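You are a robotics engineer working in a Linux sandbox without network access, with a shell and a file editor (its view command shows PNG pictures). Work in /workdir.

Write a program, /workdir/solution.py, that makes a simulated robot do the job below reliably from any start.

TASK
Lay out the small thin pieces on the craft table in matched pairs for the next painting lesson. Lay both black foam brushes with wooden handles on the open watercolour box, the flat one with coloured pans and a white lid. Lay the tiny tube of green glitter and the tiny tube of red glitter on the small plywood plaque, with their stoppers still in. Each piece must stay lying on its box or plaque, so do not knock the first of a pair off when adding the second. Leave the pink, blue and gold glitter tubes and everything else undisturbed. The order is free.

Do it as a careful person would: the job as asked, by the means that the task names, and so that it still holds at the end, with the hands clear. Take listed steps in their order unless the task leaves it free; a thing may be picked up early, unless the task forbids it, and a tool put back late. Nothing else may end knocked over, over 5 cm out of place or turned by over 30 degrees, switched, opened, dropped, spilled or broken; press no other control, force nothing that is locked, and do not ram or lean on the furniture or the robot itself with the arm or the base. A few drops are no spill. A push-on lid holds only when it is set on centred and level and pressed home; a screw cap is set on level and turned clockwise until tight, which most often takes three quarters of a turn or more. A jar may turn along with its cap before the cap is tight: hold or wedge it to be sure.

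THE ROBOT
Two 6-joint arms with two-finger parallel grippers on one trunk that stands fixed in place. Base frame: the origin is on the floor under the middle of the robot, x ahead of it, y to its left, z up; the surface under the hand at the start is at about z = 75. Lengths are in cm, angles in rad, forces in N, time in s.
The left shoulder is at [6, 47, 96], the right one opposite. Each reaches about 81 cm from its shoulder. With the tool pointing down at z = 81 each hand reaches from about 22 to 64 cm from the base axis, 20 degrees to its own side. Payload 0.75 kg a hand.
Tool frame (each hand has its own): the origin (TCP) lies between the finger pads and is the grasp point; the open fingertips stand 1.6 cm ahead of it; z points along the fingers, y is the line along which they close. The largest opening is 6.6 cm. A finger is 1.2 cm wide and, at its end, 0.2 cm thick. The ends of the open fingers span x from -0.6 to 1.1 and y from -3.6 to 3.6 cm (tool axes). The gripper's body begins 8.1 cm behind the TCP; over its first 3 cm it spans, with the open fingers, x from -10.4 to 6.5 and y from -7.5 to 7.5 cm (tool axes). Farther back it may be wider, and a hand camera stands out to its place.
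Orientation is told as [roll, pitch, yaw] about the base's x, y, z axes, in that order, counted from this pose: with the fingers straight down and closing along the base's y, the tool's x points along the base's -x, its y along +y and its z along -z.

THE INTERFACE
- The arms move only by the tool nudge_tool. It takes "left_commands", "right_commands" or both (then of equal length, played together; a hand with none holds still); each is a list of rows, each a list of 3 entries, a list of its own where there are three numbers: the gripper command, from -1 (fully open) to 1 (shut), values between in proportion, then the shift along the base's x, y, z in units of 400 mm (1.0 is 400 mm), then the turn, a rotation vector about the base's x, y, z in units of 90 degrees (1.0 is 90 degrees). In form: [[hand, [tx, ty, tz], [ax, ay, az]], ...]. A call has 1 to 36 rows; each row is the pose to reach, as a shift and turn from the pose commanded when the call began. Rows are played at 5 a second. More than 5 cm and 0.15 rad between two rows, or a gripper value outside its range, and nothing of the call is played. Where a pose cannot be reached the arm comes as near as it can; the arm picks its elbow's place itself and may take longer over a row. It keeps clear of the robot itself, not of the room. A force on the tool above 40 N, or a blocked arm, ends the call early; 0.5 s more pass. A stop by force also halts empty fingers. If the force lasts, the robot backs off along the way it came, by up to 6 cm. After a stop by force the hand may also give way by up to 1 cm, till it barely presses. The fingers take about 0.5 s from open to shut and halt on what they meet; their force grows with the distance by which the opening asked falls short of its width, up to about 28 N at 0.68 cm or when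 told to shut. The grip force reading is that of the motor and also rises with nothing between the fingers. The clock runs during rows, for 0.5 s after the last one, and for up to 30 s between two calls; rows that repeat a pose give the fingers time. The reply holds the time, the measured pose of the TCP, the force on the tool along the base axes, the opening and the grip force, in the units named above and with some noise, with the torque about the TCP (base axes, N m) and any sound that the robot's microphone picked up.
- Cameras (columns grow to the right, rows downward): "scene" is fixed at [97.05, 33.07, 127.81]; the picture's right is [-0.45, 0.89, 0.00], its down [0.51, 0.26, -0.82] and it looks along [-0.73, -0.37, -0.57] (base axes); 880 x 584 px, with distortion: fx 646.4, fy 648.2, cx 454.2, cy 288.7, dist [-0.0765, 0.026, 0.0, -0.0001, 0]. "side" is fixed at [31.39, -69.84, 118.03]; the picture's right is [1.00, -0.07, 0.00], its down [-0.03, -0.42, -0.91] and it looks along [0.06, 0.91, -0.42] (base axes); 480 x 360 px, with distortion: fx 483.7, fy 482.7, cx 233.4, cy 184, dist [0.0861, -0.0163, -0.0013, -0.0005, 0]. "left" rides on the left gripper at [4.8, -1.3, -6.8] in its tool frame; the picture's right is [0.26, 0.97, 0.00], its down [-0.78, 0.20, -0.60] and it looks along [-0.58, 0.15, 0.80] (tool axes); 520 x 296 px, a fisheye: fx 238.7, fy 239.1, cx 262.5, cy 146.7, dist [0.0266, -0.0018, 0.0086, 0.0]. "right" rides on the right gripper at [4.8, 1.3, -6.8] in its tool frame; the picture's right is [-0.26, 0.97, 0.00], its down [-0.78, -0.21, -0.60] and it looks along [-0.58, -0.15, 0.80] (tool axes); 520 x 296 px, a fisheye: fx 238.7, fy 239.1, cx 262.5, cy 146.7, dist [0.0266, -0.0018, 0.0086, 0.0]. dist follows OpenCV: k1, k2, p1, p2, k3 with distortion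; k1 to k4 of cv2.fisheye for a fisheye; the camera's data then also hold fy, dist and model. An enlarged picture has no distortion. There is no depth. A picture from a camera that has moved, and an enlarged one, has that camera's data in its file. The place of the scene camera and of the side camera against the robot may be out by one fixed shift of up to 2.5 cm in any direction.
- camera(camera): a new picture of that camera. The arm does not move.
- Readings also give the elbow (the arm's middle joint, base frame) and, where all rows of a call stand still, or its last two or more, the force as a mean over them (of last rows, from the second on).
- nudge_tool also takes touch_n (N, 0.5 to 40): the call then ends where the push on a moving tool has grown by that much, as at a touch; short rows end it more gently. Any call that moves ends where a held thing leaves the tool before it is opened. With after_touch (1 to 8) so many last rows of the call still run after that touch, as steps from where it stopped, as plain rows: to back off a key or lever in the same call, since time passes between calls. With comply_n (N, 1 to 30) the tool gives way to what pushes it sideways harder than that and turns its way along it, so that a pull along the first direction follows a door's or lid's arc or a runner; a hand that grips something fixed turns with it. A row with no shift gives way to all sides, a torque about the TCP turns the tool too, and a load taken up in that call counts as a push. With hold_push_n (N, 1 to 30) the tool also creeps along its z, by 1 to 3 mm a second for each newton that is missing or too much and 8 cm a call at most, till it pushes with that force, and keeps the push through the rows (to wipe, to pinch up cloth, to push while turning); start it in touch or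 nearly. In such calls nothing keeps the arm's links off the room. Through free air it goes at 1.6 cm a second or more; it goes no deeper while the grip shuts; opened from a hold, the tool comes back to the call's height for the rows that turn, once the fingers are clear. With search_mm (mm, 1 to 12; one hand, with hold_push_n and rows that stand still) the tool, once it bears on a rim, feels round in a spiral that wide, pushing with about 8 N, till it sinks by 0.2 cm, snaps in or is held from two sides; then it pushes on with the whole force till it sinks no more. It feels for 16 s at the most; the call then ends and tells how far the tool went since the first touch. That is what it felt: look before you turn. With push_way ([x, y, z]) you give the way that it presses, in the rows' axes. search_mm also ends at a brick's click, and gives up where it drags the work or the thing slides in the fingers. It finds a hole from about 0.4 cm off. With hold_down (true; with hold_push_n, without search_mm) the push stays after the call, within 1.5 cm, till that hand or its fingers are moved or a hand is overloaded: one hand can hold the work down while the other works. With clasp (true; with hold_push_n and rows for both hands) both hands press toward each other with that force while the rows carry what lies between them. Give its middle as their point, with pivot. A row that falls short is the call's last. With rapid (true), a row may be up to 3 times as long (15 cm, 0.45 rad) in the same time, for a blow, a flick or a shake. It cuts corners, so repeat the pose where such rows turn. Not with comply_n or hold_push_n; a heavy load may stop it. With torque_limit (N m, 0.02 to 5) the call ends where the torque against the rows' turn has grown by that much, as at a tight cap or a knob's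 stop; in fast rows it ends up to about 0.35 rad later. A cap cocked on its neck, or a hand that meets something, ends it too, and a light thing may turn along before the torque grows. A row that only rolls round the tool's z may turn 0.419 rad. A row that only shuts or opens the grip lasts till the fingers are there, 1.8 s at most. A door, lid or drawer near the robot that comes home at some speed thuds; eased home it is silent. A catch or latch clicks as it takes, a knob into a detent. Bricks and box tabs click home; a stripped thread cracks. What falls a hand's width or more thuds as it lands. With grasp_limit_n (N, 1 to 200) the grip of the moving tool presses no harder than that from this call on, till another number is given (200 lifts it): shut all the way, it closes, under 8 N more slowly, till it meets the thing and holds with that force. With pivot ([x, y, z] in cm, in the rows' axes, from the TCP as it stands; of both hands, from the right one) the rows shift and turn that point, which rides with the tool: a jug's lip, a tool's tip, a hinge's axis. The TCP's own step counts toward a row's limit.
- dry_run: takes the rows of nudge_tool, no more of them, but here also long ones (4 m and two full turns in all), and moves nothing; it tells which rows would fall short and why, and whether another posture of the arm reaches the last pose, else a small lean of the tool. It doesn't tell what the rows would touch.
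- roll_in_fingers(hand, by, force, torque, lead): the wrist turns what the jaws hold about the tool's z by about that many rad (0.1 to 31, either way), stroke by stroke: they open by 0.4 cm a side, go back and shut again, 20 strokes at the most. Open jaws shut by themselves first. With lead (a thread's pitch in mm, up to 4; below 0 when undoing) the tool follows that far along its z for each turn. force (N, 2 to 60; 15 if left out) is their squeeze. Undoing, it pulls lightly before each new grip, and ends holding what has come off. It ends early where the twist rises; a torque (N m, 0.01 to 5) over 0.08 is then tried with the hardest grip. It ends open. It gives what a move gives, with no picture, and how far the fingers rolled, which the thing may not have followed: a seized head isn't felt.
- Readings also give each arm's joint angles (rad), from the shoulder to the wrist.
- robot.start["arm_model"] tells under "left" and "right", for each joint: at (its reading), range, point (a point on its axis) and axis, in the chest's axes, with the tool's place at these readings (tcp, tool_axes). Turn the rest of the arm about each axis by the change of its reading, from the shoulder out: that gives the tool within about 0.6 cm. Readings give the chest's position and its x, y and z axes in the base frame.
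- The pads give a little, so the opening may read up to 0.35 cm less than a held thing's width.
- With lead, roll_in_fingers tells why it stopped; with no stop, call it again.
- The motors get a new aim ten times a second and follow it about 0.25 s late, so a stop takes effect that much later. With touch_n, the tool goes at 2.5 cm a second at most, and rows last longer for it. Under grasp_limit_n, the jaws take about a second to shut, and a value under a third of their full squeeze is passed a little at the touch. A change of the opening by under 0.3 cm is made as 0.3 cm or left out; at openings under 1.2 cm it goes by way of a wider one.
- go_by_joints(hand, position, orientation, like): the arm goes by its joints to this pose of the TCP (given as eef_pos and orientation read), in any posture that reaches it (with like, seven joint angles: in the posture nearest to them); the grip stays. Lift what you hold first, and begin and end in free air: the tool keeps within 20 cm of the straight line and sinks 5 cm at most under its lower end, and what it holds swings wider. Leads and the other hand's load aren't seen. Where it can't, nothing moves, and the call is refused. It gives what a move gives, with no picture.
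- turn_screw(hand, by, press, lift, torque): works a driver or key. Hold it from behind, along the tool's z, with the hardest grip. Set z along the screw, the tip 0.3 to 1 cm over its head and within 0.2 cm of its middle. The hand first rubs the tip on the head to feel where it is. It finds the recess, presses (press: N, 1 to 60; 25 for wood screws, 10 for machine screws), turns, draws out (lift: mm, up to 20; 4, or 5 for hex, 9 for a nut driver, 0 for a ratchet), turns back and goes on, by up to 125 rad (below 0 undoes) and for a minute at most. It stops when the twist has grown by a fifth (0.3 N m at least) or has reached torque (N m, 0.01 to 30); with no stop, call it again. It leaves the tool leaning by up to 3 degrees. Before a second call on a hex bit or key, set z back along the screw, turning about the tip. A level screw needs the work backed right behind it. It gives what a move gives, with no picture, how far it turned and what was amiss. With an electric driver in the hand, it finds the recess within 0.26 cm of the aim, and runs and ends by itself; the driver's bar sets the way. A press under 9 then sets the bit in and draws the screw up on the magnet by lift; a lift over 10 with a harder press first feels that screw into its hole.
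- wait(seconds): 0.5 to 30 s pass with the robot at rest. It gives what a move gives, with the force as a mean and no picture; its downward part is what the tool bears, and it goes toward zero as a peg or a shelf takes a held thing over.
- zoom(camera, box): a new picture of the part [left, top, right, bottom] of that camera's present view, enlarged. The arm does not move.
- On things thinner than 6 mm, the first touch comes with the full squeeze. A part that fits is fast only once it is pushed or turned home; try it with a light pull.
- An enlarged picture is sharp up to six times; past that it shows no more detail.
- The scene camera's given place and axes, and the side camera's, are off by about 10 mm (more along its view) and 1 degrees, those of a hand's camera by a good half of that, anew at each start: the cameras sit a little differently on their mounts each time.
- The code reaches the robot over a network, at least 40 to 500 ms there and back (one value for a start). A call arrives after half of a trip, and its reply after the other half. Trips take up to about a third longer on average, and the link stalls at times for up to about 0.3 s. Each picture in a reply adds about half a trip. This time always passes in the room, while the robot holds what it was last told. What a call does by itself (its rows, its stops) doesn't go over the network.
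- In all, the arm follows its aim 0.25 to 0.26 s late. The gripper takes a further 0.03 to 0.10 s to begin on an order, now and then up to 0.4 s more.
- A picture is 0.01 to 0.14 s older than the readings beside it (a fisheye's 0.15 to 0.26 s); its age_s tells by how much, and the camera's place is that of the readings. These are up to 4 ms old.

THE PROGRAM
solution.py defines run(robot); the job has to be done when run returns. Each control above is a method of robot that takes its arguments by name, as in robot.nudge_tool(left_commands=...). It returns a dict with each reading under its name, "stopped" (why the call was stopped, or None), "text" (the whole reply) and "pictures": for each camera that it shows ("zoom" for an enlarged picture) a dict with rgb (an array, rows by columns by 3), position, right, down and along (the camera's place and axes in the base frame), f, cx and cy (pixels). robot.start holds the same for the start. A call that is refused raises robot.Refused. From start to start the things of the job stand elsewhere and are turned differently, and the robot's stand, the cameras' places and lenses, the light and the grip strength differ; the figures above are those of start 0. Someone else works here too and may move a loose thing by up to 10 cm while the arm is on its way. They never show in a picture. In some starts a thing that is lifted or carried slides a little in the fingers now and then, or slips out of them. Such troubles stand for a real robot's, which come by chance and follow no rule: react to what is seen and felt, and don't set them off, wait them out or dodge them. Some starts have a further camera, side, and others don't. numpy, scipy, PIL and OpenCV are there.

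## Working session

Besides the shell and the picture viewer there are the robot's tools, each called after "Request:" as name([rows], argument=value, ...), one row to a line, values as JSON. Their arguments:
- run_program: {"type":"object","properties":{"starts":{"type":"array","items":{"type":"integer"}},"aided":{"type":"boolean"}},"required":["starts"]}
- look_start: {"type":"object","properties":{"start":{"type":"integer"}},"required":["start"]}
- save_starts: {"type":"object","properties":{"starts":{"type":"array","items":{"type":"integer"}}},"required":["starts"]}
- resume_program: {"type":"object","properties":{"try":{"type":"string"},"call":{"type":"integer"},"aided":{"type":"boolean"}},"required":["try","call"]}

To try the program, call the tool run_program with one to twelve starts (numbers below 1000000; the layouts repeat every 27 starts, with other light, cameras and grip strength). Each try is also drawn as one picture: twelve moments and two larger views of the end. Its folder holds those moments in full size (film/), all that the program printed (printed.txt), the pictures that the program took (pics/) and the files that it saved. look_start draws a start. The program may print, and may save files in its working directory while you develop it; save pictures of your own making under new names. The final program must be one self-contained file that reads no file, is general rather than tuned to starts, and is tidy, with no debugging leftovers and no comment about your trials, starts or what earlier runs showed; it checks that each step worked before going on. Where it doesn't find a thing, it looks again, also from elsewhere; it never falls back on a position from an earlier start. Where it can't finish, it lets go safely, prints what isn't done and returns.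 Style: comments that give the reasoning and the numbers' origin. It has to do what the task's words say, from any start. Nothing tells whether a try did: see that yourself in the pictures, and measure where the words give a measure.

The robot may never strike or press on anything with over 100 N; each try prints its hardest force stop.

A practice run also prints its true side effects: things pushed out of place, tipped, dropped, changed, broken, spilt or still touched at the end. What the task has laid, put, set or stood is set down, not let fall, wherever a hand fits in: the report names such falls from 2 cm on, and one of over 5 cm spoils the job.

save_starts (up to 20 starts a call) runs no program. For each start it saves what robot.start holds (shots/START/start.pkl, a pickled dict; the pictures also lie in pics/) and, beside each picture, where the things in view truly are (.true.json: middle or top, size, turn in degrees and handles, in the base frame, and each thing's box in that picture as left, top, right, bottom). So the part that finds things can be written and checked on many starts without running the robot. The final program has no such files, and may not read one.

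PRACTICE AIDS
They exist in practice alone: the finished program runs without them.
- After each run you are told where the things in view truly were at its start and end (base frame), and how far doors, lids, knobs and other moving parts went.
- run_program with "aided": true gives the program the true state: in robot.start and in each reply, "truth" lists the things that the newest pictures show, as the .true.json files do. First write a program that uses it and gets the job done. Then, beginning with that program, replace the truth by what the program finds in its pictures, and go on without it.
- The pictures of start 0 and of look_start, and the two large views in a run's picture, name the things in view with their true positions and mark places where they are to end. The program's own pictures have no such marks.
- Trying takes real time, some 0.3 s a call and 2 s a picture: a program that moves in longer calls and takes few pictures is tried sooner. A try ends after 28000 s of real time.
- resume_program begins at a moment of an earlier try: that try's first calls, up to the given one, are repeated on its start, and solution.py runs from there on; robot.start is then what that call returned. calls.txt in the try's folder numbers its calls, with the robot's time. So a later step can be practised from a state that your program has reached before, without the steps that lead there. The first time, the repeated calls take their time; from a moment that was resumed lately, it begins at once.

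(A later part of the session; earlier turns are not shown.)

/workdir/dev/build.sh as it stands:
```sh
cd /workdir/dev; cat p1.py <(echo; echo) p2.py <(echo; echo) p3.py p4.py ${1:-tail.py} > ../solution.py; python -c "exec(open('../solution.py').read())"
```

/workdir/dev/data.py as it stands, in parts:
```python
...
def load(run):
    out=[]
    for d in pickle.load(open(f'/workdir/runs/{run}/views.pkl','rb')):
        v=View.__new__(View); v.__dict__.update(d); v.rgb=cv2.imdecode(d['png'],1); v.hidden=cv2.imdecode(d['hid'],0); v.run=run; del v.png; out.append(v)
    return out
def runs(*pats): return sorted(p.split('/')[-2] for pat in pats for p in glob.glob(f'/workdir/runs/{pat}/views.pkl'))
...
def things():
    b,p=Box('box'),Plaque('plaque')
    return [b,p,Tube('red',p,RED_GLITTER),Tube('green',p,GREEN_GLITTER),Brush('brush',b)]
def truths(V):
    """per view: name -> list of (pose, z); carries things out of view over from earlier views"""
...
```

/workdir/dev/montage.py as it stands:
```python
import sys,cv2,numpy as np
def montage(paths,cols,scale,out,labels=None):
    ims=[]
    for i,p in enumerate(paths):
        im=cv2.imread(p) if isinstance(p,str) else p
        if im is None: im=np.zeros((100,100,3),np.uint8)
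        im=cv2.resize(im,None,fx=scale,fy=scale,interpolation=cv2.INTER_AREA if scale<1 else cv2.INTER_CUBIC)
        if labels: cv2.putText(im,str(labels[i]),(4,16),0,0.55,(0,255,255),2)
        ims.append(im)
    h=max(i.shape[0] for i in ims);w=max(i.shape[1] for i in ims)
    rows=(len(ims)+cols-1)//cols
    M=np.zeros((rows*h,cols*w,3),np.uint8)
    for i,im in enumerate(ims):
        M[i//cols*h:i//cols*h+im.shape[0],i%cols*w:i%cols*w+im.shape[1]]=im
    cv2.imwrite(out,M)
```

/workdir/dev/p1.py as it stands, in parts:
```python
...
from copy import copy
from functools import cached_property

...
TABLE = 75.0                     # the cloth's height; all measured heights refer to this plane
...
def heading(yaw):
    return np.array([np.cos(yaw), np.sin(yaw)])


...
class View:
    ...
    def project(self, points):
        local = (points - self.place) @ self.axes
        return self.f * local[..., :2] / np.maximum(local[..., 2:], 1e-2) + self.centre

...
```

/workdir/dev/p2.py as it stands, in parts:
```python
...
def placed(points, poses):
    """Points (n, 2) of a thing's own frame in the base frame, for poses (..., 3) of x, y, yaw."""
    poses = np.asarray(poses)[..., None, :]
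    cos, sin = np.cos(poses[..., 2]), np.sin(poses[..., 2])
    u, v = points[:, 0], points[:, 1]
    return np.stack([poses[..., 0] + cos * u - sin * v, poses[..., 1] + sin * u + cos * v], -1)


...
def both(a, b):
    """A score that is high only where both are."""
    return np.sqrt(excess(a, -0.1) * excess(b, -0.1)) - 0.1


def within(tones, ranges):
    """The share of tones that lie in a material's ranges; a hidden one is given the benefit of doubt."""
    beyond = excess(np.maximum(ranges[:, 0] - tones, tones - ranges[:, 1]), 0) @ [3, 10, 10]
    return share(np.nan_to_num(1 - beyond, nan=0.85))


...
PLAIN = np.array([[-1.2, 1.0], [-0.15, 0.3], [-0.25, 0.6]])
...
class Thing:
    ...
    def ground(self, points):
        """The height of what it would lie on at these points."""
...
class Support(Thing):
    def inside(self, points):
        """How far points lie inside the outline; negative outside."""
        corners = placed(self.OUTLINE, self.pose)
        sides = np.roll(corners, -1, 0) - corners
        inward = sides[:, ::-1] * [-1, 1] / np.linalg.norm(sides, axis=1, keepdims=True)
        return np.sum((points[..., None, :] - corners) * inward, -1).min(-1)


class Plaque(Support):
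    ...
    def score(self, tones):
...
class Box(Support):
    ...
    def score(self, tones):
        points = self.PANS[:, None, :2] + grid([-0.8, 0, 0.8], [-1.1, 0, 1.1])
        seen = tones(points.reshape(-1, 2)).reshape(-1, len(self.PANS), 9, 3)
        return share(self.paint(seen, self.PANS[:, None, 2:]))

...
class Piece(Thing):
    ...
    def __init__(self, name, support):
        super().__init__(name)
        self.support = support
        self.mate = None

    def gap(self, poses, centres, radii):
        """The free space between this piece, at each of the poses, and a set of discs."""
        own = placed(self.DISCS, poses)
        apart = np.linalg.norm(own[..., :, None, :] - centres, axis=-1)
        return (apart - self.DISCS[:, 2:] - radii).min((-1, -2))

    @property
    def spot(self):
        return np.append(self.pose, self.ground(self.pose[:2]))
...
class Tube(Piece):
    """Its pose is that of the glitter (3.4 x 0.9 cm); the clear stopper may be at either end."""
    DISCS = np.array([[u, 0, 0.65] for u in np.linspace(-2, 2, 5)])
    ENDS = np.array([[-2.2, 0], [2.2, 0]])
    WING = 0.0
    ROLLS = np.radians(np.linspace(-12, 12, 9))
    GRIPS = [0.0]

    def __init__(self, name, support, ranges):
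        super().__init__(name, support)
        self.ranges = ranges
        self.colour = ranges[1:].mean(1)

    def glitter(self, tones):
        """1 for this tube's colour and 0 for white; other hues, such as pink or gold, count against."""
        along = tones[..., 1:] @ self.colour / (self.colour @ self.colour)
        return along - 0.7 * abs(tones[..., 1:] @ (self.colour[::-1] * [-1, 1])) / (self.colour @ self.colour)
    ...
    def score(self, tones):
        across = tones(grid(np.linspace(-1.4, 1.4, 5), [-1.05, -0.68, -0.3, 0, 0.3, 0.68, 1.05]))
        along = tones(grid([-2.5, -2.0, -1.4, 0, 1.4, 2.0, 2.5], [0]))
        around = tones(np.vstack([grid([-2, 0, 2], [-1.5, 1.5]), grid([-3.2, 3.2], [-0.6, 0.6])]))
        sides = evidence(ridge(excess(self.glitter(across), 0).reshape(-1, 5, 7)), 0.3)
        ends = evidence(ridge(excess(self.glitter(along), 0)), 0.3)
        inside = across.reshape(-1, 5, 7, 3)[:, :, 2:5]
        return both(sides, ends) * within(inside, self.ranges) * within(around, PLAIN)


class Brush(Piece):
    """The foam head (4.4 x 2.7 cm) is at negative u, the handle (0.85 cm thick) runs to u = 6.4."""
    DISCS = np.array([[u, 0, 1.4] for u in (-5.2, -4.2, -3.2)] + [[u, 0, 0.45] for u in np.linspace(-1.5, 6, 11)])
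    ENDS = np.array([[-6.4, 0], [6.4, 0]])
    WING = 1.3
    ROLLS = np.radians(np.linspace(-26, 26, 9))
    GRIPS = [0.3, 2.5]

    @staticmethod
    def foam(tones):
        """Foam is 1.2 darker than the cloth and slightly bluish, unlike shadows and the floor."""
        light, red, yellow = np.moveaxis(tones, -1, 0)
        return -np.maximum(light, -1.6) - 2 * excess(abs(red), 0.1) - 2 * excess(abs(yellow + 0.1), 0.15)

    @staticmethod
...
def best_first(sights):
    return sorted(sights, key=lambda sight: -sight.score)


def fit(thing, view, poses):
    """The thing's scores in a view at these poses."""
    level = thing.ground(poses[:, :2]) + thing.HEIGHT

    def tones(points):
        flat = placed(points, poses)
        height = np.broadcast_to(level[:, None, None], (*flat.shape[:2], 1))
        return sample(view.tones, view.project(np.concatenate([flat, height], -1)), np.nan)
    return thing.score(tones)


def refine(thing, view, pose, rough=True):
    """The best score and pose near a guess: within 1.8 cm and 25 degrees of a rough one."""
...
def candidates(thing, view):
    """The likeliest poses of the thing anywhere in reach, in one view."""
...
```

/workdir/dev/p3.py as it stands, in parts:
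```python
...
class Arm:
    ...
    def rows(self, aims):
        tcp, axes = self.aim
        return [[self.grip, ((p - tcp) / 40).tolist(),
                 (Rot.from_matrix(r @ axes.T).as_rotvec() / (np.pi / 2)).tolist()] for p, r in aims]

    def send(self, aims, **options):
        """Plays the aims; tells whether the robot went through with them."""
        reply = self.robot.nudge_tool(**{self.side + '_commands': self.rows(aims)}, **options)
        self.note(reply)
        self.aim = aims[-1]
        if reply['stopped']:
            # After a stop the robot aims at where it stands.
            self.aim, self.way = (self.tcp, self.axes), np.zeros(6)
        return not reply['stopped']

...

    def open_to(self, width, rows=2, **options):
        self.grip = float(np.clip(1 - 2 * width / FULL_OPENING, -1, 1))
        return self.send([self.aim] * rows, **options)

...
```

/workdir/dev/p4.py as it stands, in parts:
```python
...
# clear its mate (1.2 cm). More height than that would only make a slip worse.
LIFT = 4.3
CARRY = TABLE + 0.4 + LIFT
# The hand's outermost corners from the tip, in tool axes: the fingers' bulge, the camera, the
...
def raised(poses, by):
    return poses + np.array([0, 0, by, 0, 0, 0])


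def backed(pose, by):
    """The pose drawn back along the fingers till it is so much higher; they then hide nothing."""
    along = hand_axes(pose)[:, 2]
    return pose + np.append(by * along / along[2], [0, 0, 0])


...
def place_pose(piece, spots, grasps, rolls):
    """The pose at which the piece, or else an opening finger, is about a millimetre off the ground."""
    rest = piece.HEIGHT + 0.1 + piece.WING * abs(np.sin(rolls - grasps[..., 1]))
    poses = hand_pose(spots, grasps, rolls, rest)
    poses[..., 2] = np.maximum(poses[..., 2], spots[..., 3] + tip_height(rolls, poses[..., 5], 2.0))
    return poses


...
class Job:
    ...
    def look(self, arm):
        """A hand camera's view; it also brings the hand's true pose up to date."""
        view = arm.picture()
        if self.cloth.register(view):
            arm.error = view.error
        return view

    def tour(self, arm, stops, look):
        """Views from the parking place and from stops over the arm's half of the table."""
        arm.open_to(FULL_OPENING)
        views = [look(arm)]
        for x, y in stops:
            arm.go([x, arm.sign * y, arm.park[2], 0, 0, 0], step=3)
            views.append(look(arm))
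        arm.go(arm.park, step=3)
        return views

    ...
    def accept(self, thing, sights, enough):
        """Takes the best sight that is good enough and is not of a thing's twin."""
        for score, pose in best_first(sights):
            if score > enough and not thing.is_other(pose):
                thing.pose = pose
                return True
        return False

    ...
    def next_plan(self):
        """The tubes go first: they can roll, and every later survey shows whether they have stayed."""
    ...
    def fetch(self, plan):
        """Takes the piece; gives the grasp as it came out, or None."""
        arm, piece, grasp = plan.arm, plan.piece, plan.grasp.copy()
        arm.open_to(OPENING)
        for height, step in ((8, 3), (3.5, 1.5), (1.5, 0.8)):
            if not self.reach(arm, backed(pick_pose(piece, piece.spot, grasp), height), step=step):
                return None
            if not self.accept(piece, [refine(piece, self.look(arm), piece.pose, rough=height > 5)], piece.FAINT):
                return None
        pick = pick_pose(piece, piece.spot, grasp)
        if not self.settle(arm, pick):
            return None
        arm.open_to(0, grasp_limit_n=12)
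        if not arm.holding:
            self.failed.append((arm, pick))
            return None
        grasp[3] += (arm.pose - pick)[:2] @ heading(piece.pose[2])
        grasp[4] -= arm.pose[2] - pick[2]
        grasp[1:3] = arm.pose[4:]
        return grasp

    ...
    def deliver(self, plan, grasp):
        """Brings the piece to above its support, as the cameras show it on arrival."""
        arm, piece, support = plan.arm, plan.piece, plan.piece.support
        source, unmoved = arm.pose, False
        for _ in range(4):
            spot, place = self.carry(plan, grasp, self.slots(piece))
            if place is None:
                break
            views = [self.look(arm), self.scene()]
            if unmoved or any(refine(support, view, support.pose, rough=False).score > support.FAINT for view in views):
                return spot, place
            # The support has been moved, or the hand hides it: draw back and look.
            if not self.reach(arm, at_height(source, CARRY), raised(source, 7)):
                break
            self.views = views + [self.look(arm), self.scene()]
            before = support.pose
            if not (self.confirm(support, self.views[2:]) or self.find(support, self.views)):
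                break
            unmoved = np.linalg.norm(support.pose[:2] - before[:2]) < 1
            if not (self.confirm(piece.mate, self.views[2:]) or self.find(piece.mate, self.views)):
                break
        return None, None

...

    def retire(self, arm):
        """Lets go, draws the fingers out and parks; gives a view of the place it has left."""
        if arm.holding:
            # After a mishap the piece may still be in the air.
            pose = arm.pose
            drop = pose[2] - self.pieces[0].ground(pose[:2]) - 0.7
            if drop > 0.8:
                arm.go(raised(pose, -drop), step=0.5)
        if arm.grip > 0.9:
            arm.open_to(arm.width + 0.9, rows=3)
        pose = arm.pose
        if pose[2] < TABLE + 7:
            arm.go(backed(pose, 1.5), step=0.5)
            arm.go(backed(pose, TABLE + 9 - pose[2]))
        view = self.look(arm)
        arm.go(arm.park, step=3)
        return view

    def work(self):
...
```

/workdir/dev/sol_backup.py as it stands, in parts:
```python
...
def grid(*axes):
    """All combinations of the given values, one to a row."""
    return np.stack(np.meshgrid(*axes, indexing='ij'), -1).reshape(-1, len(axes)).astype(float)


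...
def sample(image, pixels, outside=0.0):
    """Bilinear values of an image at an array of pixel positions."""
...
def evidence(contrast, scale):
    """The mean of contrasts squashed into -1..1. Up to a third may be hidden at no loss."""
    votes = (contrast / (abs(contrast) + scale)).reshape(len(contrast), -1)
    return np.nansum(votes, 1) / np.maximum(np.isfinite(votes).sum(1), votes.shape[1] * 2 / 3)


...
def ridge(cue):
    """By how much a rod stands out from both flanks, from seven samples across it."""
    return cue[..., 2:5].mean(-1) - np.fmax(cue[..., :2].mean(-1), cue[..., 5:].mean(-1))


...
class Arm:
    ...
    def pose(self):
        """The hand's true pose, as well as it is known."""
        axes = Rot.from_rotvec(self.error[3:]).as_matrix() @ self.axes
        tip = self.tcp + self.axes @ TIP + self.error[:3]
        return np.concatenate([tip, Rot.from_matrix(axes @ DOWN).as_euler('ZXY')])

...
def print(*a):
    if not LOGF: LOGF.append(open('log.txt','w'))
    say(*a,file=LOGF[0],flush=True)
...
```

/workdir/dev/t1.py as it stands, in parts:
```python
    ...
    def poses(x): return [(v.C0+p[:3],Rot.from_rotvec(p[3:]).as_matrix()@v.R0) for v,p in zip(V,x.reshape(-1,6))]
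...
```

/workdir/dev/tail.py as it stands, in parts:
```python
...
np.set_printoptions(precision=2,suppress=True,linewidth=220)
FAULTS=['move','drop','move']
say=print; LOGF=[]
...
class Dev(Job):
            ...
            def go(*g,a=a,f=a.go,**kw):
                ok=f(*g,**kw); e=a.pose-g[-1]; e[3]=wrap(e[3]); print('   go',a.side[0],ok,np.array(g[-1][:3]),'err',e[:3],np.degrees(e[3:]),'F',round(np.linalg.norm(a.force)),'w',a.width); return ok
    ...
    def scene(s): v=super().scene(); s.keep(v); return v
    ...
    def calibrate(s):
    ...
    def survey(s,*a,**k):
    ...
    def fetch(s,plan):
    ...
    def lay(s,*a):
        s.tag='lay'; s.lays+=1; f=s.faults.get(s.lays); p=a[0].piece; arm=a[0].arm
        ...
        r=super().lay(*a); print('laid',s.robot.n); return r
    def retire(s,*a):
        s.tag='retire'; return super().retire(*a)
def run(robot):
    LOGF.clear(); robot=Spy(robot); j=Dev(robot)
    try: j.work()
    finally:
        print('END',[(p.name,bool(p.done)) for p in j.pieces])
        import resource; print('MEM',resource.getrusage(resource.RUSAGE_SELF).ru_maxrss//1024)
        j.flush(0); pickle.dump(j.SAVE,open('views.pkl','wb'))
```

View /workdir/view/m.png

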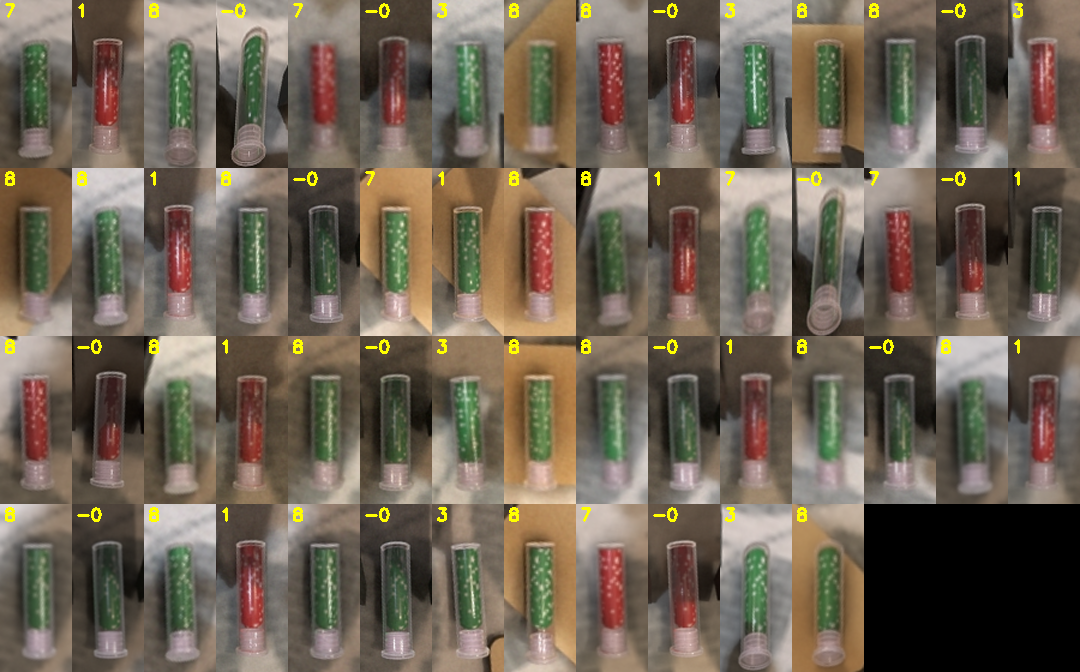

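```bash
cd /workdir/dev; cat > t16.py <<'E'
from data import *
import warnings; warnings.simplefilter('ignore')
R=pickle.load(open('stop.pkl','rb'))
def at(T,pts): return sample(T,np.column_stack([(pts[:,1]+1.5)/.05,(pts[:,0]+3.5)/.05]),np.nan)
for name,w in (('red-yel',[0,1,-1]),('red-.6yel',[0,1,-.6]),('+light',[.1,1,-.8])):
  out=[]
  for run,tag,h,z,T in R:
    sc=[]
    for s in (1,-1):
        t=at(T,grid(s*np.array([2.05,2.25,2.45]),[-1.3,-1.0,-.3,0,.3,1.0,1.3]))
        sc.append(evidence(ridge((t@np.array(w)).reshape(1,3,7)),.06)[0])
    out.append((h,z,*sc))
  o=np.array(out)
  for lab,m in (('h8 cloth',(o[:,0]>5)&(o[:,1]<76)),('h3',(o[:,0]>2.3)&(o[:,0]<5)),('h1',(o[:,0]>.5)&(o[:,0]<2.3)),('h0',o[:,0]<.5),('plaque',(o[:,1]>76)&(o[:,0]>5))):
    print(name,lab,m.sum(),'stop',np.percentile(o[m,2],[0,10,50]),'other',np.percentile(o[m,3],[50,90,100]),'diff min',np.sort(o[m,2]-o[m,3])[:3])
E
python t16.py
```

```text
red-yel h8 cloth 34 stop [0.39 0.6  0.68] other [-0.02  0.07  0.09] diff min [0.46 0.48 0.51]
red-yel h3 29 stop [0.36 0.56 0.65] other [-0.06  0.1   0.16] diff min [0.35 0.37 0.49]
red-yel h1 29 stop [0.32 0.55 0.67] other [0.   0.21 0.31] diff min [0.38 0.4  0.43]
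red-yel h0 29 stop [0.11 0.56 0.72] other [0.   0.19 0.29] diff min [0.34 0.42 0.43]
red-yel plaque 42 stop [-0.01  0.63  0.81] other [-0.22  0.21  0.72] diff min [-0.22 -0.02 -0.01]
red-.6yel h8 cloth 34 stop [0.47 0.56 0.62] other [-0.03  0.03  0.08] diff min [0.51 0.52 0.56]
red-.6yel h3 29 stop [0.5  0.55 0.64] other [0.   0.11 0.13] diff min [0.43 0.45 0.52]
red-.6yel h1 29 stop [0.46 0.55 0.64] other [0.   0.17 0.24] diff min [0.41 0.44 0.45]
red-.6yel h0 29 stop [0.43 0.57 0.65] other [-0.03  0.15  0.17] diff min [0.46 0.46 0.46]
red-.6yel plaque 42 stop [0.35 0.62 0.69] other [-0.04  0.21  0.62] diff min [0.03 0.05 0.23]
+light h8 cloth 34 stop [0.36 0.54 0.7 ] other [-0.14 -0.    0.01] diff min [0.41 0.42 0.51]
+light h3 29 stop [0.41 0.49 0.7 ] other [-0.13  0.01  0.27] diff min [0.26 0.41 0.45]
+light h1 29 stop [0.35 0.55 0.71] other [-0.28  0.    0.1 ] diff min [0.34 0.38 0.58]
+light h0 29 stop [0.32 0.6  0.72] other [-0.07  0.12  0.32] diff min [0.41 0.46 0.51]
+light plaque 42 stop [0.08 0.62 0.76] other [-0.29 -0.    0.59] diff min [0.08 0.1  0.16]
```

```bash
cd /workdir/dev; cat > t16.py <<'E'
from data import *
import warnings; warnings.simplefilter('ignore')
R=pickle.load(open('stop.pkl','rb'))
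def at(T,pts): return sample(T,np.column_stack([(pts[:,1]+1.5)/.05,(pts[:,0]+3.5)/.05]),np.nan)
ims=[];lab=[]
for run,tag,h,z,T in R:
    sc=[]
    for s in (1,-1):
        t=at(T,grid(s*np.array([2.05,2.25,2.45]),[-1.3,-1.0,-.3,0,.3,1.0,1.3]))
        sc.append(evidence(ridge((t@np.array([0,1,-.6])).reshape(1,3,7)),.06)[0])
    if z>76 and (sc[0]<.6 or sc[1]>.15 or '112' in run):
        print(run,tag,round(h,1),np.array(sc)); ims.append(cv2.applyColorMap(np.clip(np.nan_to_num(128+500*(T@np.array([0,1,-.6]))),0,255).astype(np.uint8),cv2.COLORMAP_JET)); lab.append(run[-3:])
montage(ims,12,1.4,'/workdir/view/m.png',lab)
E
python t16.py
```

```text
010_start109 retire 7.7 [0.62 0.56]
010_start130 retire 7.9 [ 0.35 -0.08]
010_start130 retire 7.9 [0.73 0.23]
010_start54 retire 7.7 [0.65 0.62]
011_start112 retire 7.7 [ 0.71 -0.06]
011_start112 retire 7.8 [ 0.71 -0.04]
011_start112 retire 7.8 [0.42 0.18]
011_start119 retire 7.7 [0.7  0.17]
011_start119 retire 7.8 [0.69 0.22]
011_start25 retire 7.8 [0.65 0.27]
```

View /workdir/view/m.png

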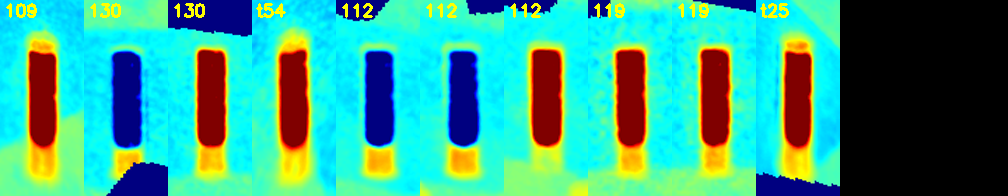

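```bash
cd /workdir/dev; python - <<'E'
import re
def sub(f,a,b):
    s=open(f).read(); assert s.count(a)==1,(f,a,s.count(a)); open(f,'w').write(s.replace(a,b))
# ---- p2
sub('p2.py','''        self.support = support
        self.mate = None
''','''        self.support = support
        self.mate = None
        self.whole = True

    def middle(self, view):
        """How far its middle lies ahead of its pose."""
        return 0.0

    def inspect(self, view):
        """Notes whether the piece is still whole, from a close view."""
''')
sub('p2.py','''    """Its pose is that of the glitter (3.4 x 0.9 cm); the clear stopper may be at either end."""
    DISCS = np.array([[u, 0, 0.65] for u in np.linspace(-2, 2, 5)])
    ENDS = np.array([[-2.2, 0], [2.2, 0]])
    WING = 0.0
''','''    """Its pose is that of the glitter (3.4 x 0.9 cm); the clear stopper may be at either end."""
    DISCS = np.array([[u, 0, 0.65] for u in np.linspace(-2, 2, 5)])
    ENDS = np.array([[-2.25, 0], [2.25, 0]])
    WING = 0.0
    # The stopper's flange is wider than the tube, so a few newtons of pressing prise it out. The
    # gap covers the flange (0.1), the error of the hand's height (0.3) and its settling (0.12).
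    GAP = 0.55
''')
sub('p2.py','''        return both(sides, ends) * within(inside, self.ranges) * within(around, PLAIN)
''','''        return both(sides, ends) * within(inside, self.ranges) * within(around, PLAIN)

    def stopper(self, view):
        """How much pinker than its flanks the tube is beyond each end of the glitter; NaN if hidden."""
        points = grid([-2.45, -2.25, -2.05, 2.05, 2.25, 2.45], [-1.3, -1.0, -0.3, 0, 0.3, 1.0, 1.3])
        pink = tones_at(self, view, self.pose[None], points) @ [0, 1, -0.6]
        return ridge(pink.reshape(2, 3, 7)).mean(1)

    def middle(self, view):
        # The stopper adds 0.8 cm at its end.
        behind, ahead = np.nan_to_num(self.stopper(view), nan=self.PINK)
        return 0.4 * np.sign(ahead - behind)

    def inspect(self, view):
        self.whole = not (self.stopper(view) < self.PINK).all()
''')
sub('p2.py','''    GRIPS = [0.0]
''','''    GRIPS = [0.0]
    PINK = 0.07  # between a stopper (0.1 to 0.2) and bare glass (up to 0.05)
''')
sub('p2.py','''    WING = 1.3
''','''    WING = 1.3
    GAP = 0.1
''')
sub('p2.py','''def fit(thing, view, poses):
    """The thing's scores in a view at these poses."""
    level = thing.ground(poses[:, :2]) + thing.HEIGHT

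    def tones(points):
        flat = placed(points, poses)
        height = np.broadcast_to(level[:, None, None], (*flat.shape[:2], 1))
        return sample(view.tones, view.project(np.concatenate([flat, height], -1)), np.nan)
    return thing.score(tones)
''','''def tones_at(thing, view, poses, points):
    """A view's tones at points of the thing's frame, for each of the poses."""
    flat = placed(points, poses)
    level = thing.ground(poses[:, :2]) + thing.HEIGHT
    height = np.broadcast_to(level[:, None, None], (*flat.shape[:2], 1))
    return sample(view.tones, view.project(np.concatenate([flat, height], -1)), np.nan)


def fit(thing, view, poses):
    """The thing's scores in a view at these poses."""
    return thing.score(partial(tones_at, thing, view, poses))
''')
sub('p1.py','from functools import cached_property','from functools import cached_property, partial')
s=open('p2.py').read()
s+='''

def in_place(thing, views):
    """Whether a partly hidden thing still shows at its pose, and better there than anywhere else."""
    here = max(refine(thing, view, thing.pose, rough=False).score for view in views)
    rivals = [score for view in views for score, pose in candidates(thing, view)
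              if abs(placed(thing.OUTLINE, pose) - placed(thing.OUTLINE, thing.pose)).max() > 1]
    return here > max([thing.FAINT] + rivals)
'''
open('p2.py','w').write(s)
# ---- p4
sub('p4.py','''LIFT = 4.3
CARRY = TABLE + 0.4 + LIFT''','''LIFT = 4.0
CARRY = TABLE + 0.7 + LIFT''')
sub('p4.py','''    """The pose at which the piece, or else an opening finger, is about a millimetre off the ground."""
    rest = piece.HEIGHT + 0.1 + piece.WING''','''    """The pose at which to let go: the piece is its GAP off the ground, the opening fingers are free."""
    rest = piece.HEIGHT + piece.GAP + piece.WING''')
sub('p4.py','''            if not self.accept(piece, [refine(piece, self.look(arm), piece.pose, rough=height > 5)], piece.FAINT):
                return None
''','''            view = self.look(arm)
            if not self.accept(piece, [refine(piece, view, piece.pose, rough=height > 5)], piece.FAINT):
                return None
''')
sub('p4.py','''        grasp[3] += (arm.pose - pick)[:2] @ heading(piece.pose[2])
''','''        grasp[3] += (arm.pose - pick)[:2] @ heading(piece.pose[2]) - piece.middle(view)
''')
sub('p4.py','''            if unmoved or any(refine(support, view, support.pose, rough=False).score > support.FAINT for view in views):''','''            if unmoved or in_place(support, views):''')
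E
cat > t17.py <<'E'
from data import *
import warnings; warnings.simplefilter('ignore')
# stopper cue and in_place on saved runs
for run in runs('010*','011*'):
    V=load(run); TR=truths(V); TH=things()
    for th in TH[2:]: th.under=TH[:2]
    out=[]; sp=[]
    for i,(v,tr) in enumerate(zip(V,TR)):
        for th in TH[:2]: th.pose=tr[th.name][0][0]
        if v.tag=='lay' and v.side=='scene' and V[i-1].tag=='lay':
            h=V[i-1].hand; sup=min(TH[:2],key=lambda t:np.linalg.norm(t.pose[:2]-h[:2]))
            if sup.inside(h[:2])<0: continue
            views=[V[i-1],v]; true=best_first(refine(sup,w,sup.pose) for w in views)[0].pose; sup.pose=true; t0=time.time()
            r=[in_place(sup,views)]; dt=time.time()-t0
            for d,a in ((1.5,0),(1.5,1.6),(2.5,3.1),(3.1,4.7),(4,2),(5,0)):
                sup.pose=true+[*(d*heading(true[2]+a)),0]; r.append(in_place(sup,views))
            out.append(sup.name[0]+''.join(str(int(x)) for x in r))
        if v.tag=='retire' and v.side!='scene' and hasattr(v,'hand'):
            for th in TH[2:4]:
                if th.name in tr and np.linalg.norm(tr[th.name][0][0][:2]-v.hand[:2])<6.5 and tr[th.name][0][1]>76:
                    th.pose=refine(th,v,tr[th.name][0][0]).pose; sp.append(th.stopper(v))
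    print(run,out,round(dt,1),*sp)
E
python t17.py
```

```text
010_start109 ['p1000000', 'p1000000', 'b1000000', 'b1000000'] 0.3 [0.09 0.1 ]
010_start115 ['p1000000', 'p1000000', 'b1000000', 'b1000000'] 0.3 [-0.01  0.13] [-0.02  0.15] [-0.04  0.15]
010_start130 ['p1000000', 'p1000000', 'b1000000', 'b1000000'] 0.3 [0.   0.15] [ nan 0.16] [-0.01   nan]
010_start17 ['p1000000', 'p1000000', 'b1000000', 'b1000000'] 0.2 [-0.02  0.1 ] [-0.03  0.16] [-0.01  0.1 ]
010_start2 ['p1000000', 'p1000000', 'b1000000', 'p1000000', 'b1000000'] 0.2 [-0.02  0.16] [-0.02  0.16] [-0.01  0.11] [-0.02  0.15] [0.   0.12]
010_start54 ['p1000000', 'p1000000', 'b1000000', 'b1000000'] 0.3 [0.01 0.12] [0.1  0.11] [-0.01  0.13]
011_start112 ['p1000000', 'p1000000', 'b1000000', 'b1000000'] 0.2 [-0.    0.15] [0.02 0.05] [-0.    0.15]
011_start119 ['p1000000', 'p1000000', 'b1000000', 'b1000000', 'b1000000'] 0.2 [0.01 0.14] [ nan 0.13] [0.02 0.13] [-0.    0.14]
011_start120 ['p1000000', 'p1000000', 'b1000000', 'b1000000'] 0.2 [-0.    0.13] [0.01 0.13] [-0.   0.1]
011_start14 ['p1000000', 'p1000000', 'p1100000', 'b1000000', 'b1000000', 'b1000000'] 0.2 [-0.    0.15] [-0.02  0.14]
011_start2 ['p1000000', 'p1000000', 'b1000000', 'b1000000'] 0.2 [-0.02  0.17] [ nan 0.15] [-0.01  0.16] [0.01 0.1 ]
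011_start25 ['p1000000', 'p1000000', 'b1000000', 'b1000000', 'b1000000'] 0.2 [ nan 0.14] [0.05 0.11] [-0.01  0.15]
```

```bash
cd /workdir/dev; python - <<'E'
def sub(f,a,b):
    s=open(f).read(); assert s.count(a)==1,(f,a,s.count(a)); open(f,'w').write(s.replace(a,b))
sub('p3.py','''        reply = self.robot.nudge_tool(**{self.side + '_commands': self.rows(aims)}, **options)
''','''        try:
            reply = self.robot.nudge_tool(**{self.side + '_commands': self.rows(aims)}, **options)
        except self.robot.Refused:
            return False
''')
sub('p3.py','''    def open_to(self''','''    def go_home(self):
        """Parks the hand to the side, clear of the work and out of the fixed camera's way."""
        return any(self.go(self.park, step=3) for _ in range(3))

    def open_to(self''')
s=open('p4.py').read()
s=s.replace("arm.go(arm.park, step=3)","arm.go_home()")
i=s.index("    def retire(self, arm):")
s=s[:i]+'''    def let_go(self, arm):
        """Opens the fingers just enough to miss the neighbour, and draws them out."""
        if arm.holding:
            # After a mishap the piece may still be in the air.
            pose = arm.pose
            drop = pose[2] - self.pieces[0].ground(pose[:2]) - 0.9
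            if drop > 0.8:
                arm.go(raised(pose, -drop), step=0.5)
        if arm.grip > 0.9:
            arm.open_to(arm.width + 0.9, rows=3)
        pose = arm.pose
        if pose[2] < TABLE + 7:
            arm.go(backed(pose, 1.5), step=0.5)
            arm.go(backed(pose, TABLE + 9 - pose[2]))

    def move(self, plan):
        """Carries out a plan, and looks where everything lies afterwards."""
        grasp = self.fetch(plan)
        if grasp is not None:
            self.lay(plan, grasp)
        self.let_go(plan.arm)
        close = self.look(plan.arm)
        plan.arm.go_home()
        self.survey([close, self.scene()])
        if plan.piece.done:
            plan.piece.inspect(close)

    def work(self):
        self.survey(self.calibrate())
        # Four moves do the job; the rest are for handing over and for putting mishaps right.
        for _ in range(16):
            plan = self.next_plan()
            if plan is None:
                return
            self.move(plan)

    def report(self):
        faults = [f'the {thing.name} was not found' for thing in (*self.supports, *self.pieces)
                  if thing.pose is None]
        faults += [f'the {piece.name} is not on the {piece.support.name}' for piece in self.pieces
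                   if piece.pose is not None and not piece.done]
        faults += [f'the {piece.name} shows no stopper' for piece in self.pieces if not piece.whole]
        print('Not done: ' + '; '.join(faults) + '.' if faults else
              'Both brushes lie on the watercolour box and both tubes on the plaque.')


def run(robot):
    job = Job(robot)
    try:
        job.work()
    except Exception as error:  # whatever it was, the hands have to end empty and clear
        print(f'Stopped early: {error!r}')
        for arm in job.arms:
            job.let_go(arm)
            arm.go_home()
    job.report()
'''
open('p4.py','w').write(s)
t=open('tail.py').read()
t=t.replace("FAULTS=['move','drop','move']","FAULTS=[]")
t=t.replace('''    def retire(s,*a):
        s.tag='retire'; return super().retire(*a)''','''    def let_go(s,*a):
        s.tag='retire'; return super().let_go(*a)''')
t=t.replace("        print('END',","""        j.report(); T=robot.truth
        T=robot.r.camera(camera='scene').get('truth') or []
        say('END',[int(bool(p.done)) for p in j.pieces],[int(p.whole) for p in j.pieces])
        print('END',""")
open('tail.py','w').write(t)
open('p0.py','w').write('''"""Lays both foam brushes on the watercolour box and the red and green tubes on the plaque.

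1. Each hand looks at the table from a few places. The tablecloth's print ties these views and the
   fixed camera's together, and from then on tells where a hand truly is whenever it looks.
2. The box, the plaque and the four pieces are found by fitting their shapes and colours.
3. One piece at a time is taken, checked against the camera on the way down, carried low and set
   down beside its mate. One that only the other arm can deliver is left midway for that arm.
4. After every move all six things are looked at again, so that whatever has slipped, rolled or
   been moved is simply planned anew.

Lengths are in cm and angles in rad, in the robot's base frame.
"""
''')
open('build.sh','w').write('''cd /workdir/dev; cat p0.py p1.py <(echo) p2.py <(echo; echo) p3.py p4.py ${1:-tail.py} > ../solution.py; python -c "exec(open('../solution.py').read())"\n''')
open('final.sh','w').write('''cd /workdir/dev; cat p0.py p1.py <(echo) p2.py <(echo; echo) p3.py p4.py | grep -v 'self.dbg' > ../solution.py; python -c "exec(open('../solution.py').read())"\n''')
E
sed -i "/T=robot.r.camera(camera='scene')/d; s/j.report(); T=robot.truth/j.report()/" tail.py; tail -12 tail.py; bash build.sh
cat > t16.py <<'E'
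from data import *
import warnings; warnings.simplefilter('ignore')
R=pickle.load(open('stop.pkl','rb'))
def at(T,pts): return sample(T,np.column_stack([(pts[:,1]+1.5)/.05,(pts[:,0]+3.5)/.05]),np.nan)
o=np.array([[h,*ridge((at(T,grid([-2.45, -2.25, -2.05, 2.05, 2.25, 2.45],[-1.3,-1.0,-.3,0,.3,1.0,1.3]))@[0,1,-.6]).reshape(2,3,7)).mean(1)] for run,tag,h,z,T in R if tag=='fetch'])
for a,b in((5,10),(2.3,5),(.5,2.3)):
    m=(o[:,0]>a)&(o[:,0]<b); print(a,np.sort(o[m,2]-o[m,1])[:4],np.isnan(o[m]).sum(0))
E
python t16.py
```

```text
        r=super().lay(*a); print('laid',s.robot.n); return r
    def let_go(s,*a):
        s.tag='retire'; return super().let_go(*a)
def run(robot):
    LOGF.clear(); robot=Spy(robot); j=Dev(robot)
    try: j.work()
    finally:
        j.report()
        say('END',[int(bool(p.done)) for p in j.pieces],[int(p.whole) for p in j.pieces])
        print('END',[(p.name,bool(p.done)) for p in j.pieces])
        import resource; print('MEM',resource.getrusage(resource.RUSAGE_SELF).ru_maxrss//1024)
        j.flush(0); pickle.dump(j.SAVE,open('views.pkl','wb'))
5 [0.06 0.07 0.07 0.08] [0 2 0]
2.3 [0.06 0.06 0.08 0.08] [0 3 0]
0.5 [0.06 0.06 0.07 0.08] [0 3 0]
```

Request:
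run_program(starts=[138,140,141,143,144,145], aided=true)

```text
start 138: the program ran to its end; ended at 234 s after 120 calls; force stops 0; side effects: none; picture: runs/015_start138/film.png
truly, at the start (base frame, cm): foam brush middle [28.4, 8.1, 75.6], turned 163.0 degrees; paint box middle [45.9, 5.4, 75.8], turned 89.0 degrees; foam brush middle [36.2, 29.5, 75.6], turned 17.0 degrees; glitter tube middle [35.6, -10.1, 75.6], turned -170.0 degrees; plywood plaque middle [54.0, -22.8, 75.3], turned 28.0 degrees; glitter tube middle [34.7, -20.1, 75.6], turned 165.0 degrees; stopper middle [36.3, -12.3, 75.7], turned -170.0 degrees; stopper middle [34.3, -22.4, 75.7], turned 165.0 degrees; sponge middle [52.5, 24.0, 76.6]; white marker cap middle [63.7, -23.1, 83.9], turned 165.0 degrees; lemon yellow marker cap middle [63.0, -25.7, 83.8], turned -175.0 degrees; pale pink marker cap middle [66.1, -21.4, 84.0], turned 7.0 degrees; clay-filled pot middle [62.8, -8.2, 77.0], turned 30.0 degrees; white paint jar lid middle [53.0, 37.0, 79.7], turned -90.0 degrees; grey marker cap middle [64.3, -28.6, 84.5], turned -116.0 degrees; cotton boll middle [59.8, -31.2, 79.1], turned -180.0 degrees
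truly, at the end (base frame, cm): foam brush middle [47.0, 5.7, 77.1], turned 89.0 degrees; paint box middle [45.9, 5.4, 75.8], turned 89.0 degrees; foam brush middle [49.9, 6.8, 77.0], turned -91.0 degrees; glitter tube middle [54.9, -21.2, 76.2], turned 43.0 degrees; plywood plaque middle [54.0, -22.8, 75.3], turned 28.0 degrees; glitter tube middle [53.0, -23.3, 76.2], turned 47.0 degrees; white paint jar lid middle [53.0, 37.0, 79.7], turned -90.0 degrees; white paint jar middle [53.0, 37.0, 77.5], turned -90.0 degrees; pink paint jar lid middle [53.0, 45.0, 79.7], turned -90.0 degrees; sponge middle [52.5, 24.0, 76.6]; pink paint jar middle [53.0, 45.0, 77.5], turned -90.0 degrees; stopper middle [54.5, -25.0, 76.3], turned 47.0 degrees; small cotton boll middle [58.7, -34.1, 78.8], turned 180.0 degrees; statice sprig middle [59.1, -35.1, 79.3], turned 180.0 degrees; bunny tail middle [60.4, -32.7, 79.9], turned -180.0 degrees; cotton boll middle [59.8, -31.2, 79.1], turned -180.0 degrees
END [1, 1, 1, 1] [1, 1, 1, 1]

start 140: the program ran to its end; ended at 240 s after 134 calls; force stops 0; side effects: none; picture: runs/015_start140/film.png
truly, at the start (base frame, cm): foam brush middle [26.2, 2.4, 75.6], turned -92.0 degrees; paint box middle [49.3, 7.8, 75.8], turned 80.0 degrees; foam brush middle [28.8, 13.3, 75.6], turned 171.0 degrees; glitter tube middle [35.6, -10.1, 75.6], turned -170.0 degrees; plywood plaque middle [51.9, -10.8, 75.3], turned -18.0 degrees; glitter tube middle [34.7, -20.2, 75.6], turned 165.0 degrees; stopper middle [36.3, -12.3, 75.7], turned -170.0 degrees; stopper middle [34.3, -22.4, 75.7], turned 165.0 degrees; white marker cap middle [63.7, -23.1, 83.9], turned 165.0 degrees; lemon yellow marker cap middle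 [63.0, -25.7, 83.8], turned -175.0 degrees; pale pink marker cap middle [66.1, -21.4, 84.0], turned 7.0 degrees; grey marker cap middle [64.3, -28.6, 84.5], turned -116.0 degrees; cotton boll middle [59.8, -31.3, 79.1], turned 180.0 degrees; clay-filled pot middle [62.8, -8.3, 77.0], turned 30.0 degrees; royal blue marker cap middle [66.5, -26.4, 85.8], turned 3.0 degrees; bunny tail middle [60.4, -32.7, 79.9], turned 180.0 degrees
truly, at the end (base frame, cm): foam brush middle [51.4, 7.3, 77.0], turned -98.0 degrees; paint box middle [49.3, 7.8, 75.8], turned 80.0 degrees; foam brush middle [54.3, 7.0, 77.0], turned 81.0 degrees; glitter tube middle [51.1, -12.3, 76.2], turned 97.0 degrees; plywood plaque middle [51.9, -10.8, 75.3], turned -18.0 degrees; glitter tube middle [50.9, -9.1, 76.2], turned -83.0 degrees; white paint jar lid middle [53.0, 37.0, 79.7], turned -90.0 degrees; white paint jar middle [53.0, 37.0, 77.5], turned -90.0 degrees; pink paint jar lid middle [53.0, 45.0, 79.7], turned -90.0 degrees; sponge middle [52.5, 24.0, 76.6]; pink paint jar middle [53.0, 45.0, 77.5], turned -90.0 degrees; small cotton boll middle [58.7, -34.1, 78.8], turned 180.0 degrees; statice sprig middle [59.1, -35.1, 79.3], turned 180.0 degrees; bunny tail middle [60.4, -32.7, 79.9], turned 180.0 degrees; cotton boll middle [59.8, -31.3, 79.1], turned 180.0 degrees; seed head middle [60.6, -35.4, 79.4], turned 180.0 degrees
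END [1, 1, 1, 1] [1, 1, 1, 1]

start 141: the program ran to its end; ended at 216 s after 115 calls; force stops 0; side effects: none; picture: runs/015_start141/film.png
truly, at the start (base frame, cm): foam brush middle [27.2, 3.6, 75.6], turned -142.0 degrees; paint box middle [50.7, 6.3, 75.8], turned 3.0 degrees; foam brush middle [29.5, 21.0, 75.6], turned -56.0 degrees; glitter tube middle [35.6, -10.1, 75.6], turned -170.0 degrees; plywood plaque middle [48.6, -15.9, 75.3], turned -172.0 degrees; glitter tube middle [34.7, -20.2, 75.6], turned 165.0 degrees; stopper middle [34.3, -22.4, 75.7], turned 165.0 degrees; stopper middle [36.3, -12.3, 75.7], turned -170.0 degrees; sponge middle [52.5, 24.0, 76.6]; lemon yellow marker cap middle [63.0, -25.7, 83.8], turned -175.0 degrees; white marker cap middle [63.7, -23.1, 83.9], turned 165.0 degrees; white paint jar lid middle [53.0, 37.0, 79.7], turned -90.0 degrees; grey marker cap middle [64.3, -28.6, 84.5], turned -116.0 degrees; cotton boll middle [59.8, -31.3, 79.1], turned 180.0 degrees; small cotton boll middle [58.7, -34.1, 78.8], turned 180.0 degrees; bunny tail middle [60.4, -32.7, 79.9], turned 180.0 degrees
truly, at the end (base frame, cm): foam brush middle [50.6, 4.6, 77.0], turned 3.0 degrees; paint box middle [50.7, 6.3, 75.8], turned 3.0 degrees; foam brush middle [50.8, 1.1, 77.1], turned -177.0 degrees; glitter tube middle [50.4, -14.6, 76.2], turned -119.0 degrees; plywood plaque middle [48.6, -15.9, 75.3], turned -172.0 degrees; glitter tube middle [48.6, -17.3, 76.2], turned -117.0 degrees; white paint jar lid middle [53.0, 37.0, 79.7], turned -90.0 degrees; white paint jar middle [53.0, 37.0, 77.5], turned -90.0 degrees; sponge middle [52.5, 24.0, 76.6]; pink paint jar lid middle [53.0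, 45.0, 79.7], turned -90.0 degrees; small cotton boll middle [58.7, -34.1, 78.8], turned 180.0 degrees; statice sprig middle [59.1, -35.1, 79.3], turned 180.0 degrees; stopper middle [50.7, -18.1, 76.3], turned -117.0 degrees; pink paint jar middle [53.0, 45.0, 77.5], turned -90.0 degrees; bunny tail middle [60.4, -32.7, 79.9], turned 180.0 degrees; cotton boll middle [59.8, -31.3, 79.1], turned 180.0 degrees
END [1, 1, 1, 1] [1, 1, 1, 1]

start 143: the program ran to its end; ended at 199 s after 120 calls; force stops 0; side effects: none; picture: runs/015_start143/film.png
truly, at the start (base frame, cm): foam brush middle [29.6, -6.6, 75.6], turned -102.0 degrees; paint box middle [47.0, 2.6, 75.8], turned 177.0 degrees; foam brush middle [31.0, 12.5, 75.6], turned 49.0 degrees; glitter tube middle [35.6, -10.1, 75.6], turned -170.0 degrees; plywood plaque middle [51.2, -13.7, 75.3], turned -64.0 degrees; glitter tube middle [34.7, -20.2, 75.6], turned 165.0 degrees; stopper middle [34.3, -22.4, 75.7], turned 165.0 degrees; small cotton boll middle [58.7, -34.1, 78.8], turned 180.0 degrees; statice sprig middle [59.1, -35.1, 79.3], turned 180.0 degrees; lemon yellow marker cap middle [63.0, -25.7, 83.8], turned -175.0 degrees; bunny tail middle [60.4, -32.7, 79.9], turned 180.0 degrees; cotton boll middle [59.8, -31.3, 79.1], turned 180.0 degrees; grey marker cap middle [64.3, -28.6, 84.5], turned -116.0 degrees; white marker cap middle [63.7, -23.1, 83.9], turned 165.0 degrees; seed head middle [60.6, -35.4, 79.4], turned 180.0 degrees; straw flower middle [62.0, -34.6, 79.9], turned 180.0 degrees
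truly, at the end (base frame, cm): foam brush middle [46.9, 7.3, 77.0], turned -2.0 degrees; paint box middle [47.0, 2.6, 75.8], turned 177.0 degrees; foam brush middle [47.0, 4.0, 77.1], turned 178.0 degrees; glitter tube middle [50.4, -15.4, 76.2], turned 111.0 degrees; plywood plaque middle [51.2, -13.7, 75.3], turned -64.0 degrees; glitter tube middle [50.4, -12.0, 76.2], turned -84.0 degrees; white paint jar lid middle [53.0, 37.0, 79.7], turned -90.0 degrees; white paint jar middle [53.0, 37.0, 77.5], turned -90.0 degrees; sponge middle [52.5, 24.0, 76.6]; pink paint jar lid middle [53.0, 45.0, 79.7], turned -90.0 degrees; small cotton boll middle [58.7, -34.1, 78.8], turned 180.0 degrees; statice sprig middle [59.1, -35.1, 79.3], turned 180.0 degrees; stopper middle [48.3, -16.2, 76.2], turned 111.0 degrees; bunny tail middle [60.4, -32.7, 79.9], turned 180.0 degrees; cotton boll middle [59.8, -31.3, 79.1], turned 180.0 degrees; pink paint jar middle [53.0, 45.0, 77.5], turned -90.0 degrees
END [1, 1, 1, 1] [1, 1, 1, 1]

start 144: the program ran to its end; ended at 205 s after 112 calls; force stops 0; side effects: none; picture: runs/015_start144/film.png
truly, at the start (base frame, cm): foam brush middle [24.7, -2.7, 75.6], turned -67.0 degrees; paint box middle [48.7, 3.2, 75.8], turned -80.0 degrees; foam brush middle [37.5, 4.5, 75.6], turned -87.0 degrees; glitter tube middle [35.6, -15.1, 75.6], turned -170.0 degrees; plywood plaque middle [52.9, -30.1, 75.3], turned -97.0 degrees; glitter tube middle [34.7, -25.2, 75.6], turned 165.0 degrees; stopper middle [34.3, -27.4, 75.7], turned 165.0 degrees; sponge middle [52.5, 19.0, 76.6]; stopper middle [36.2, -17.3, 75.7], turned -170.0 degrees; lemon yellow marker cap middle [63.0, -30.7, 83.8], turned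 -175.0 degrees; statice sprig middle [59.1, -40.1, 79.3], turned 180.0 degrees; small cotton boll middle [58.7, -39.1, 78.8], turned 180.0 degrees; bunny tail middle [60.4, -37.7, 79.9], turned 180.0 degrees; grey marker cap middle [64.3, -33.6, 84.5], turned -116.0 degrees; cotton boll middle [59.8, -36.3, 79.1], turned 180.0 degrees; white marker cap middle [63.7, -28.1, 83.9], turned 165.0 degrees
truly, at the end (base frame, cm): foam brush middle [44.0, 3.1, 77.0], turned 100.0 degrees; paint box middle [48.7, 3.2, 75.8], turned -80.0 degrees; foam brush middle [47.4, 2.6, 77.1], turned -80.0 degrees; glitter tube middle [53.0, -31.4, 76.2], turned -119.0 degrees; plywood plaque middle [52.9, -30.1, 75.3], turned -97.0 degrees; glitter tube middle [53.7, -28.3, 76.2], turned -118.0 degrees; white paint jar lid middle [53.0, 32.0, 79.7], turned -90.0 degrees; pink paint jar lid middle [53.0, 40.0, 79.7], turned -90.0 degrees; white paint jar middle [53.0, 32.0, 77.5], turned -90.0 degrees; pink paint jar middle [53.0, 40.0, 77.5], turned -90.0 degrees; stopper middle [55.0, -32.3, 76.3], turned -119.0 degrees; stopper middle [55.8, -29.1, 76.3], turned -118.0 degrees; sponge middle [52.5, 19.0, 76.6]; small cotton boll middle [58.7, -39.1, 78.8], turned 180.0 degrees; statice sprig middle [59.1, -40.1, 79.3], turned 180.0 degrees; cotton boll middle [59.8, -36.3, 79.1], turned 180.0 degrees
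END [1, 1, 1, 1] [1, 1, 1, 1]

start 145: the program ran to its end; ended at 241 s after 118 calls; force stops 0; side effects: none; picture: runs/015_start145/film.png
truly, at the start (base frame, cm): foam brush middle [35.8, 12.4, 75.6], turned 73.0 degrees; paint box middle [48.9, 5.4, 75.8], turned -102.0 degrees; foam brush middle [30.9, 24.8, 75.6], turned -26.0 degrees; glitter tube middle [35.6, -5.1, 75.6], turned -170.0 degrees; plywood plaque middle [54.1, -17.8, 75.3], turned -110.0 degrees; glitter tube middle [34.7, -15.2, 75.6], turned 165.0 degrees; stopper middle [34.3, -17.4, 75.7], turned 165.0 degrees; stopper middle [36.3, -7.3, 75.7], turned -170.0 degrees; sponge middle [52.5, 29.0, 76.6]; white paint jar lid middle [53.0, 42.0, 79.7], turned -90.0 degrees; clay-filled pot middle [65.0, 4.2, 77.0], turned 180.0 degrees; lemon yellow marker cap middle [63.0, -20.7, 83.8], turned -175.0 degrees; white paint jar middle [53.0, 42.0, 77.5], turned -90.0 degrees; white marker cap middle [63.7, -18.1, 83.9], turned 165.0 degrees; stopper middle [67.2, 20.5, 76.0], turned -57.0 degrees; cotton boll middle [59.8, -26.3, 79.1], turned 180.0 degrees
truly, at the end (base frame, cm): foam brush middle [47.6, 5.5, 77.1], turned 79.0 degrees; paint box middle [48.9, 5.4, 75.8], turned -102.0 degrees; foam brush middle [44.2, 6.0, 77.0], turned -103.0 degrees; glitter tube middle [53.7, -18.8, 76.2], turned 63.0 degrees; plywood plaque middle [54.1, -17.8, 75.3], turned -110.0 degrees; glitter tube middle [54.7, -15.8, 76.2], turned -116.0 degrees; white paint jar lid middle [53.0, 42.0, 79.7], turned -90.0 degrees; sponge middle [52.5, 29.0, 76.6]; white paint jar middle [53.0, 42.0, 77.5], turned -90.0 degrees; statice sprig middle [59.1, -30.1, 79.3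], turned 180.0 degrees; small cotton boll middle [58.7, -29.1, 78.8], turned 180.0 degrees; stopper middle [51.5, -18.0, 76.3], turned 63.0 degrees; pink paint jar lid middle [53.0, 50.0, 79.7], turned -90.0 degrees; bunny tail middle [60.4, -27.7, 79.9], turned 180.0 degrees; seed head middle [60.6, -30.4, 79.4], turned 180.0 degrees; cotton boll middle [59.8, -26.3, 79.1], turned 180.0 degrees
END [1, 1, 1, 1] [1, 1, 1, 1]
```

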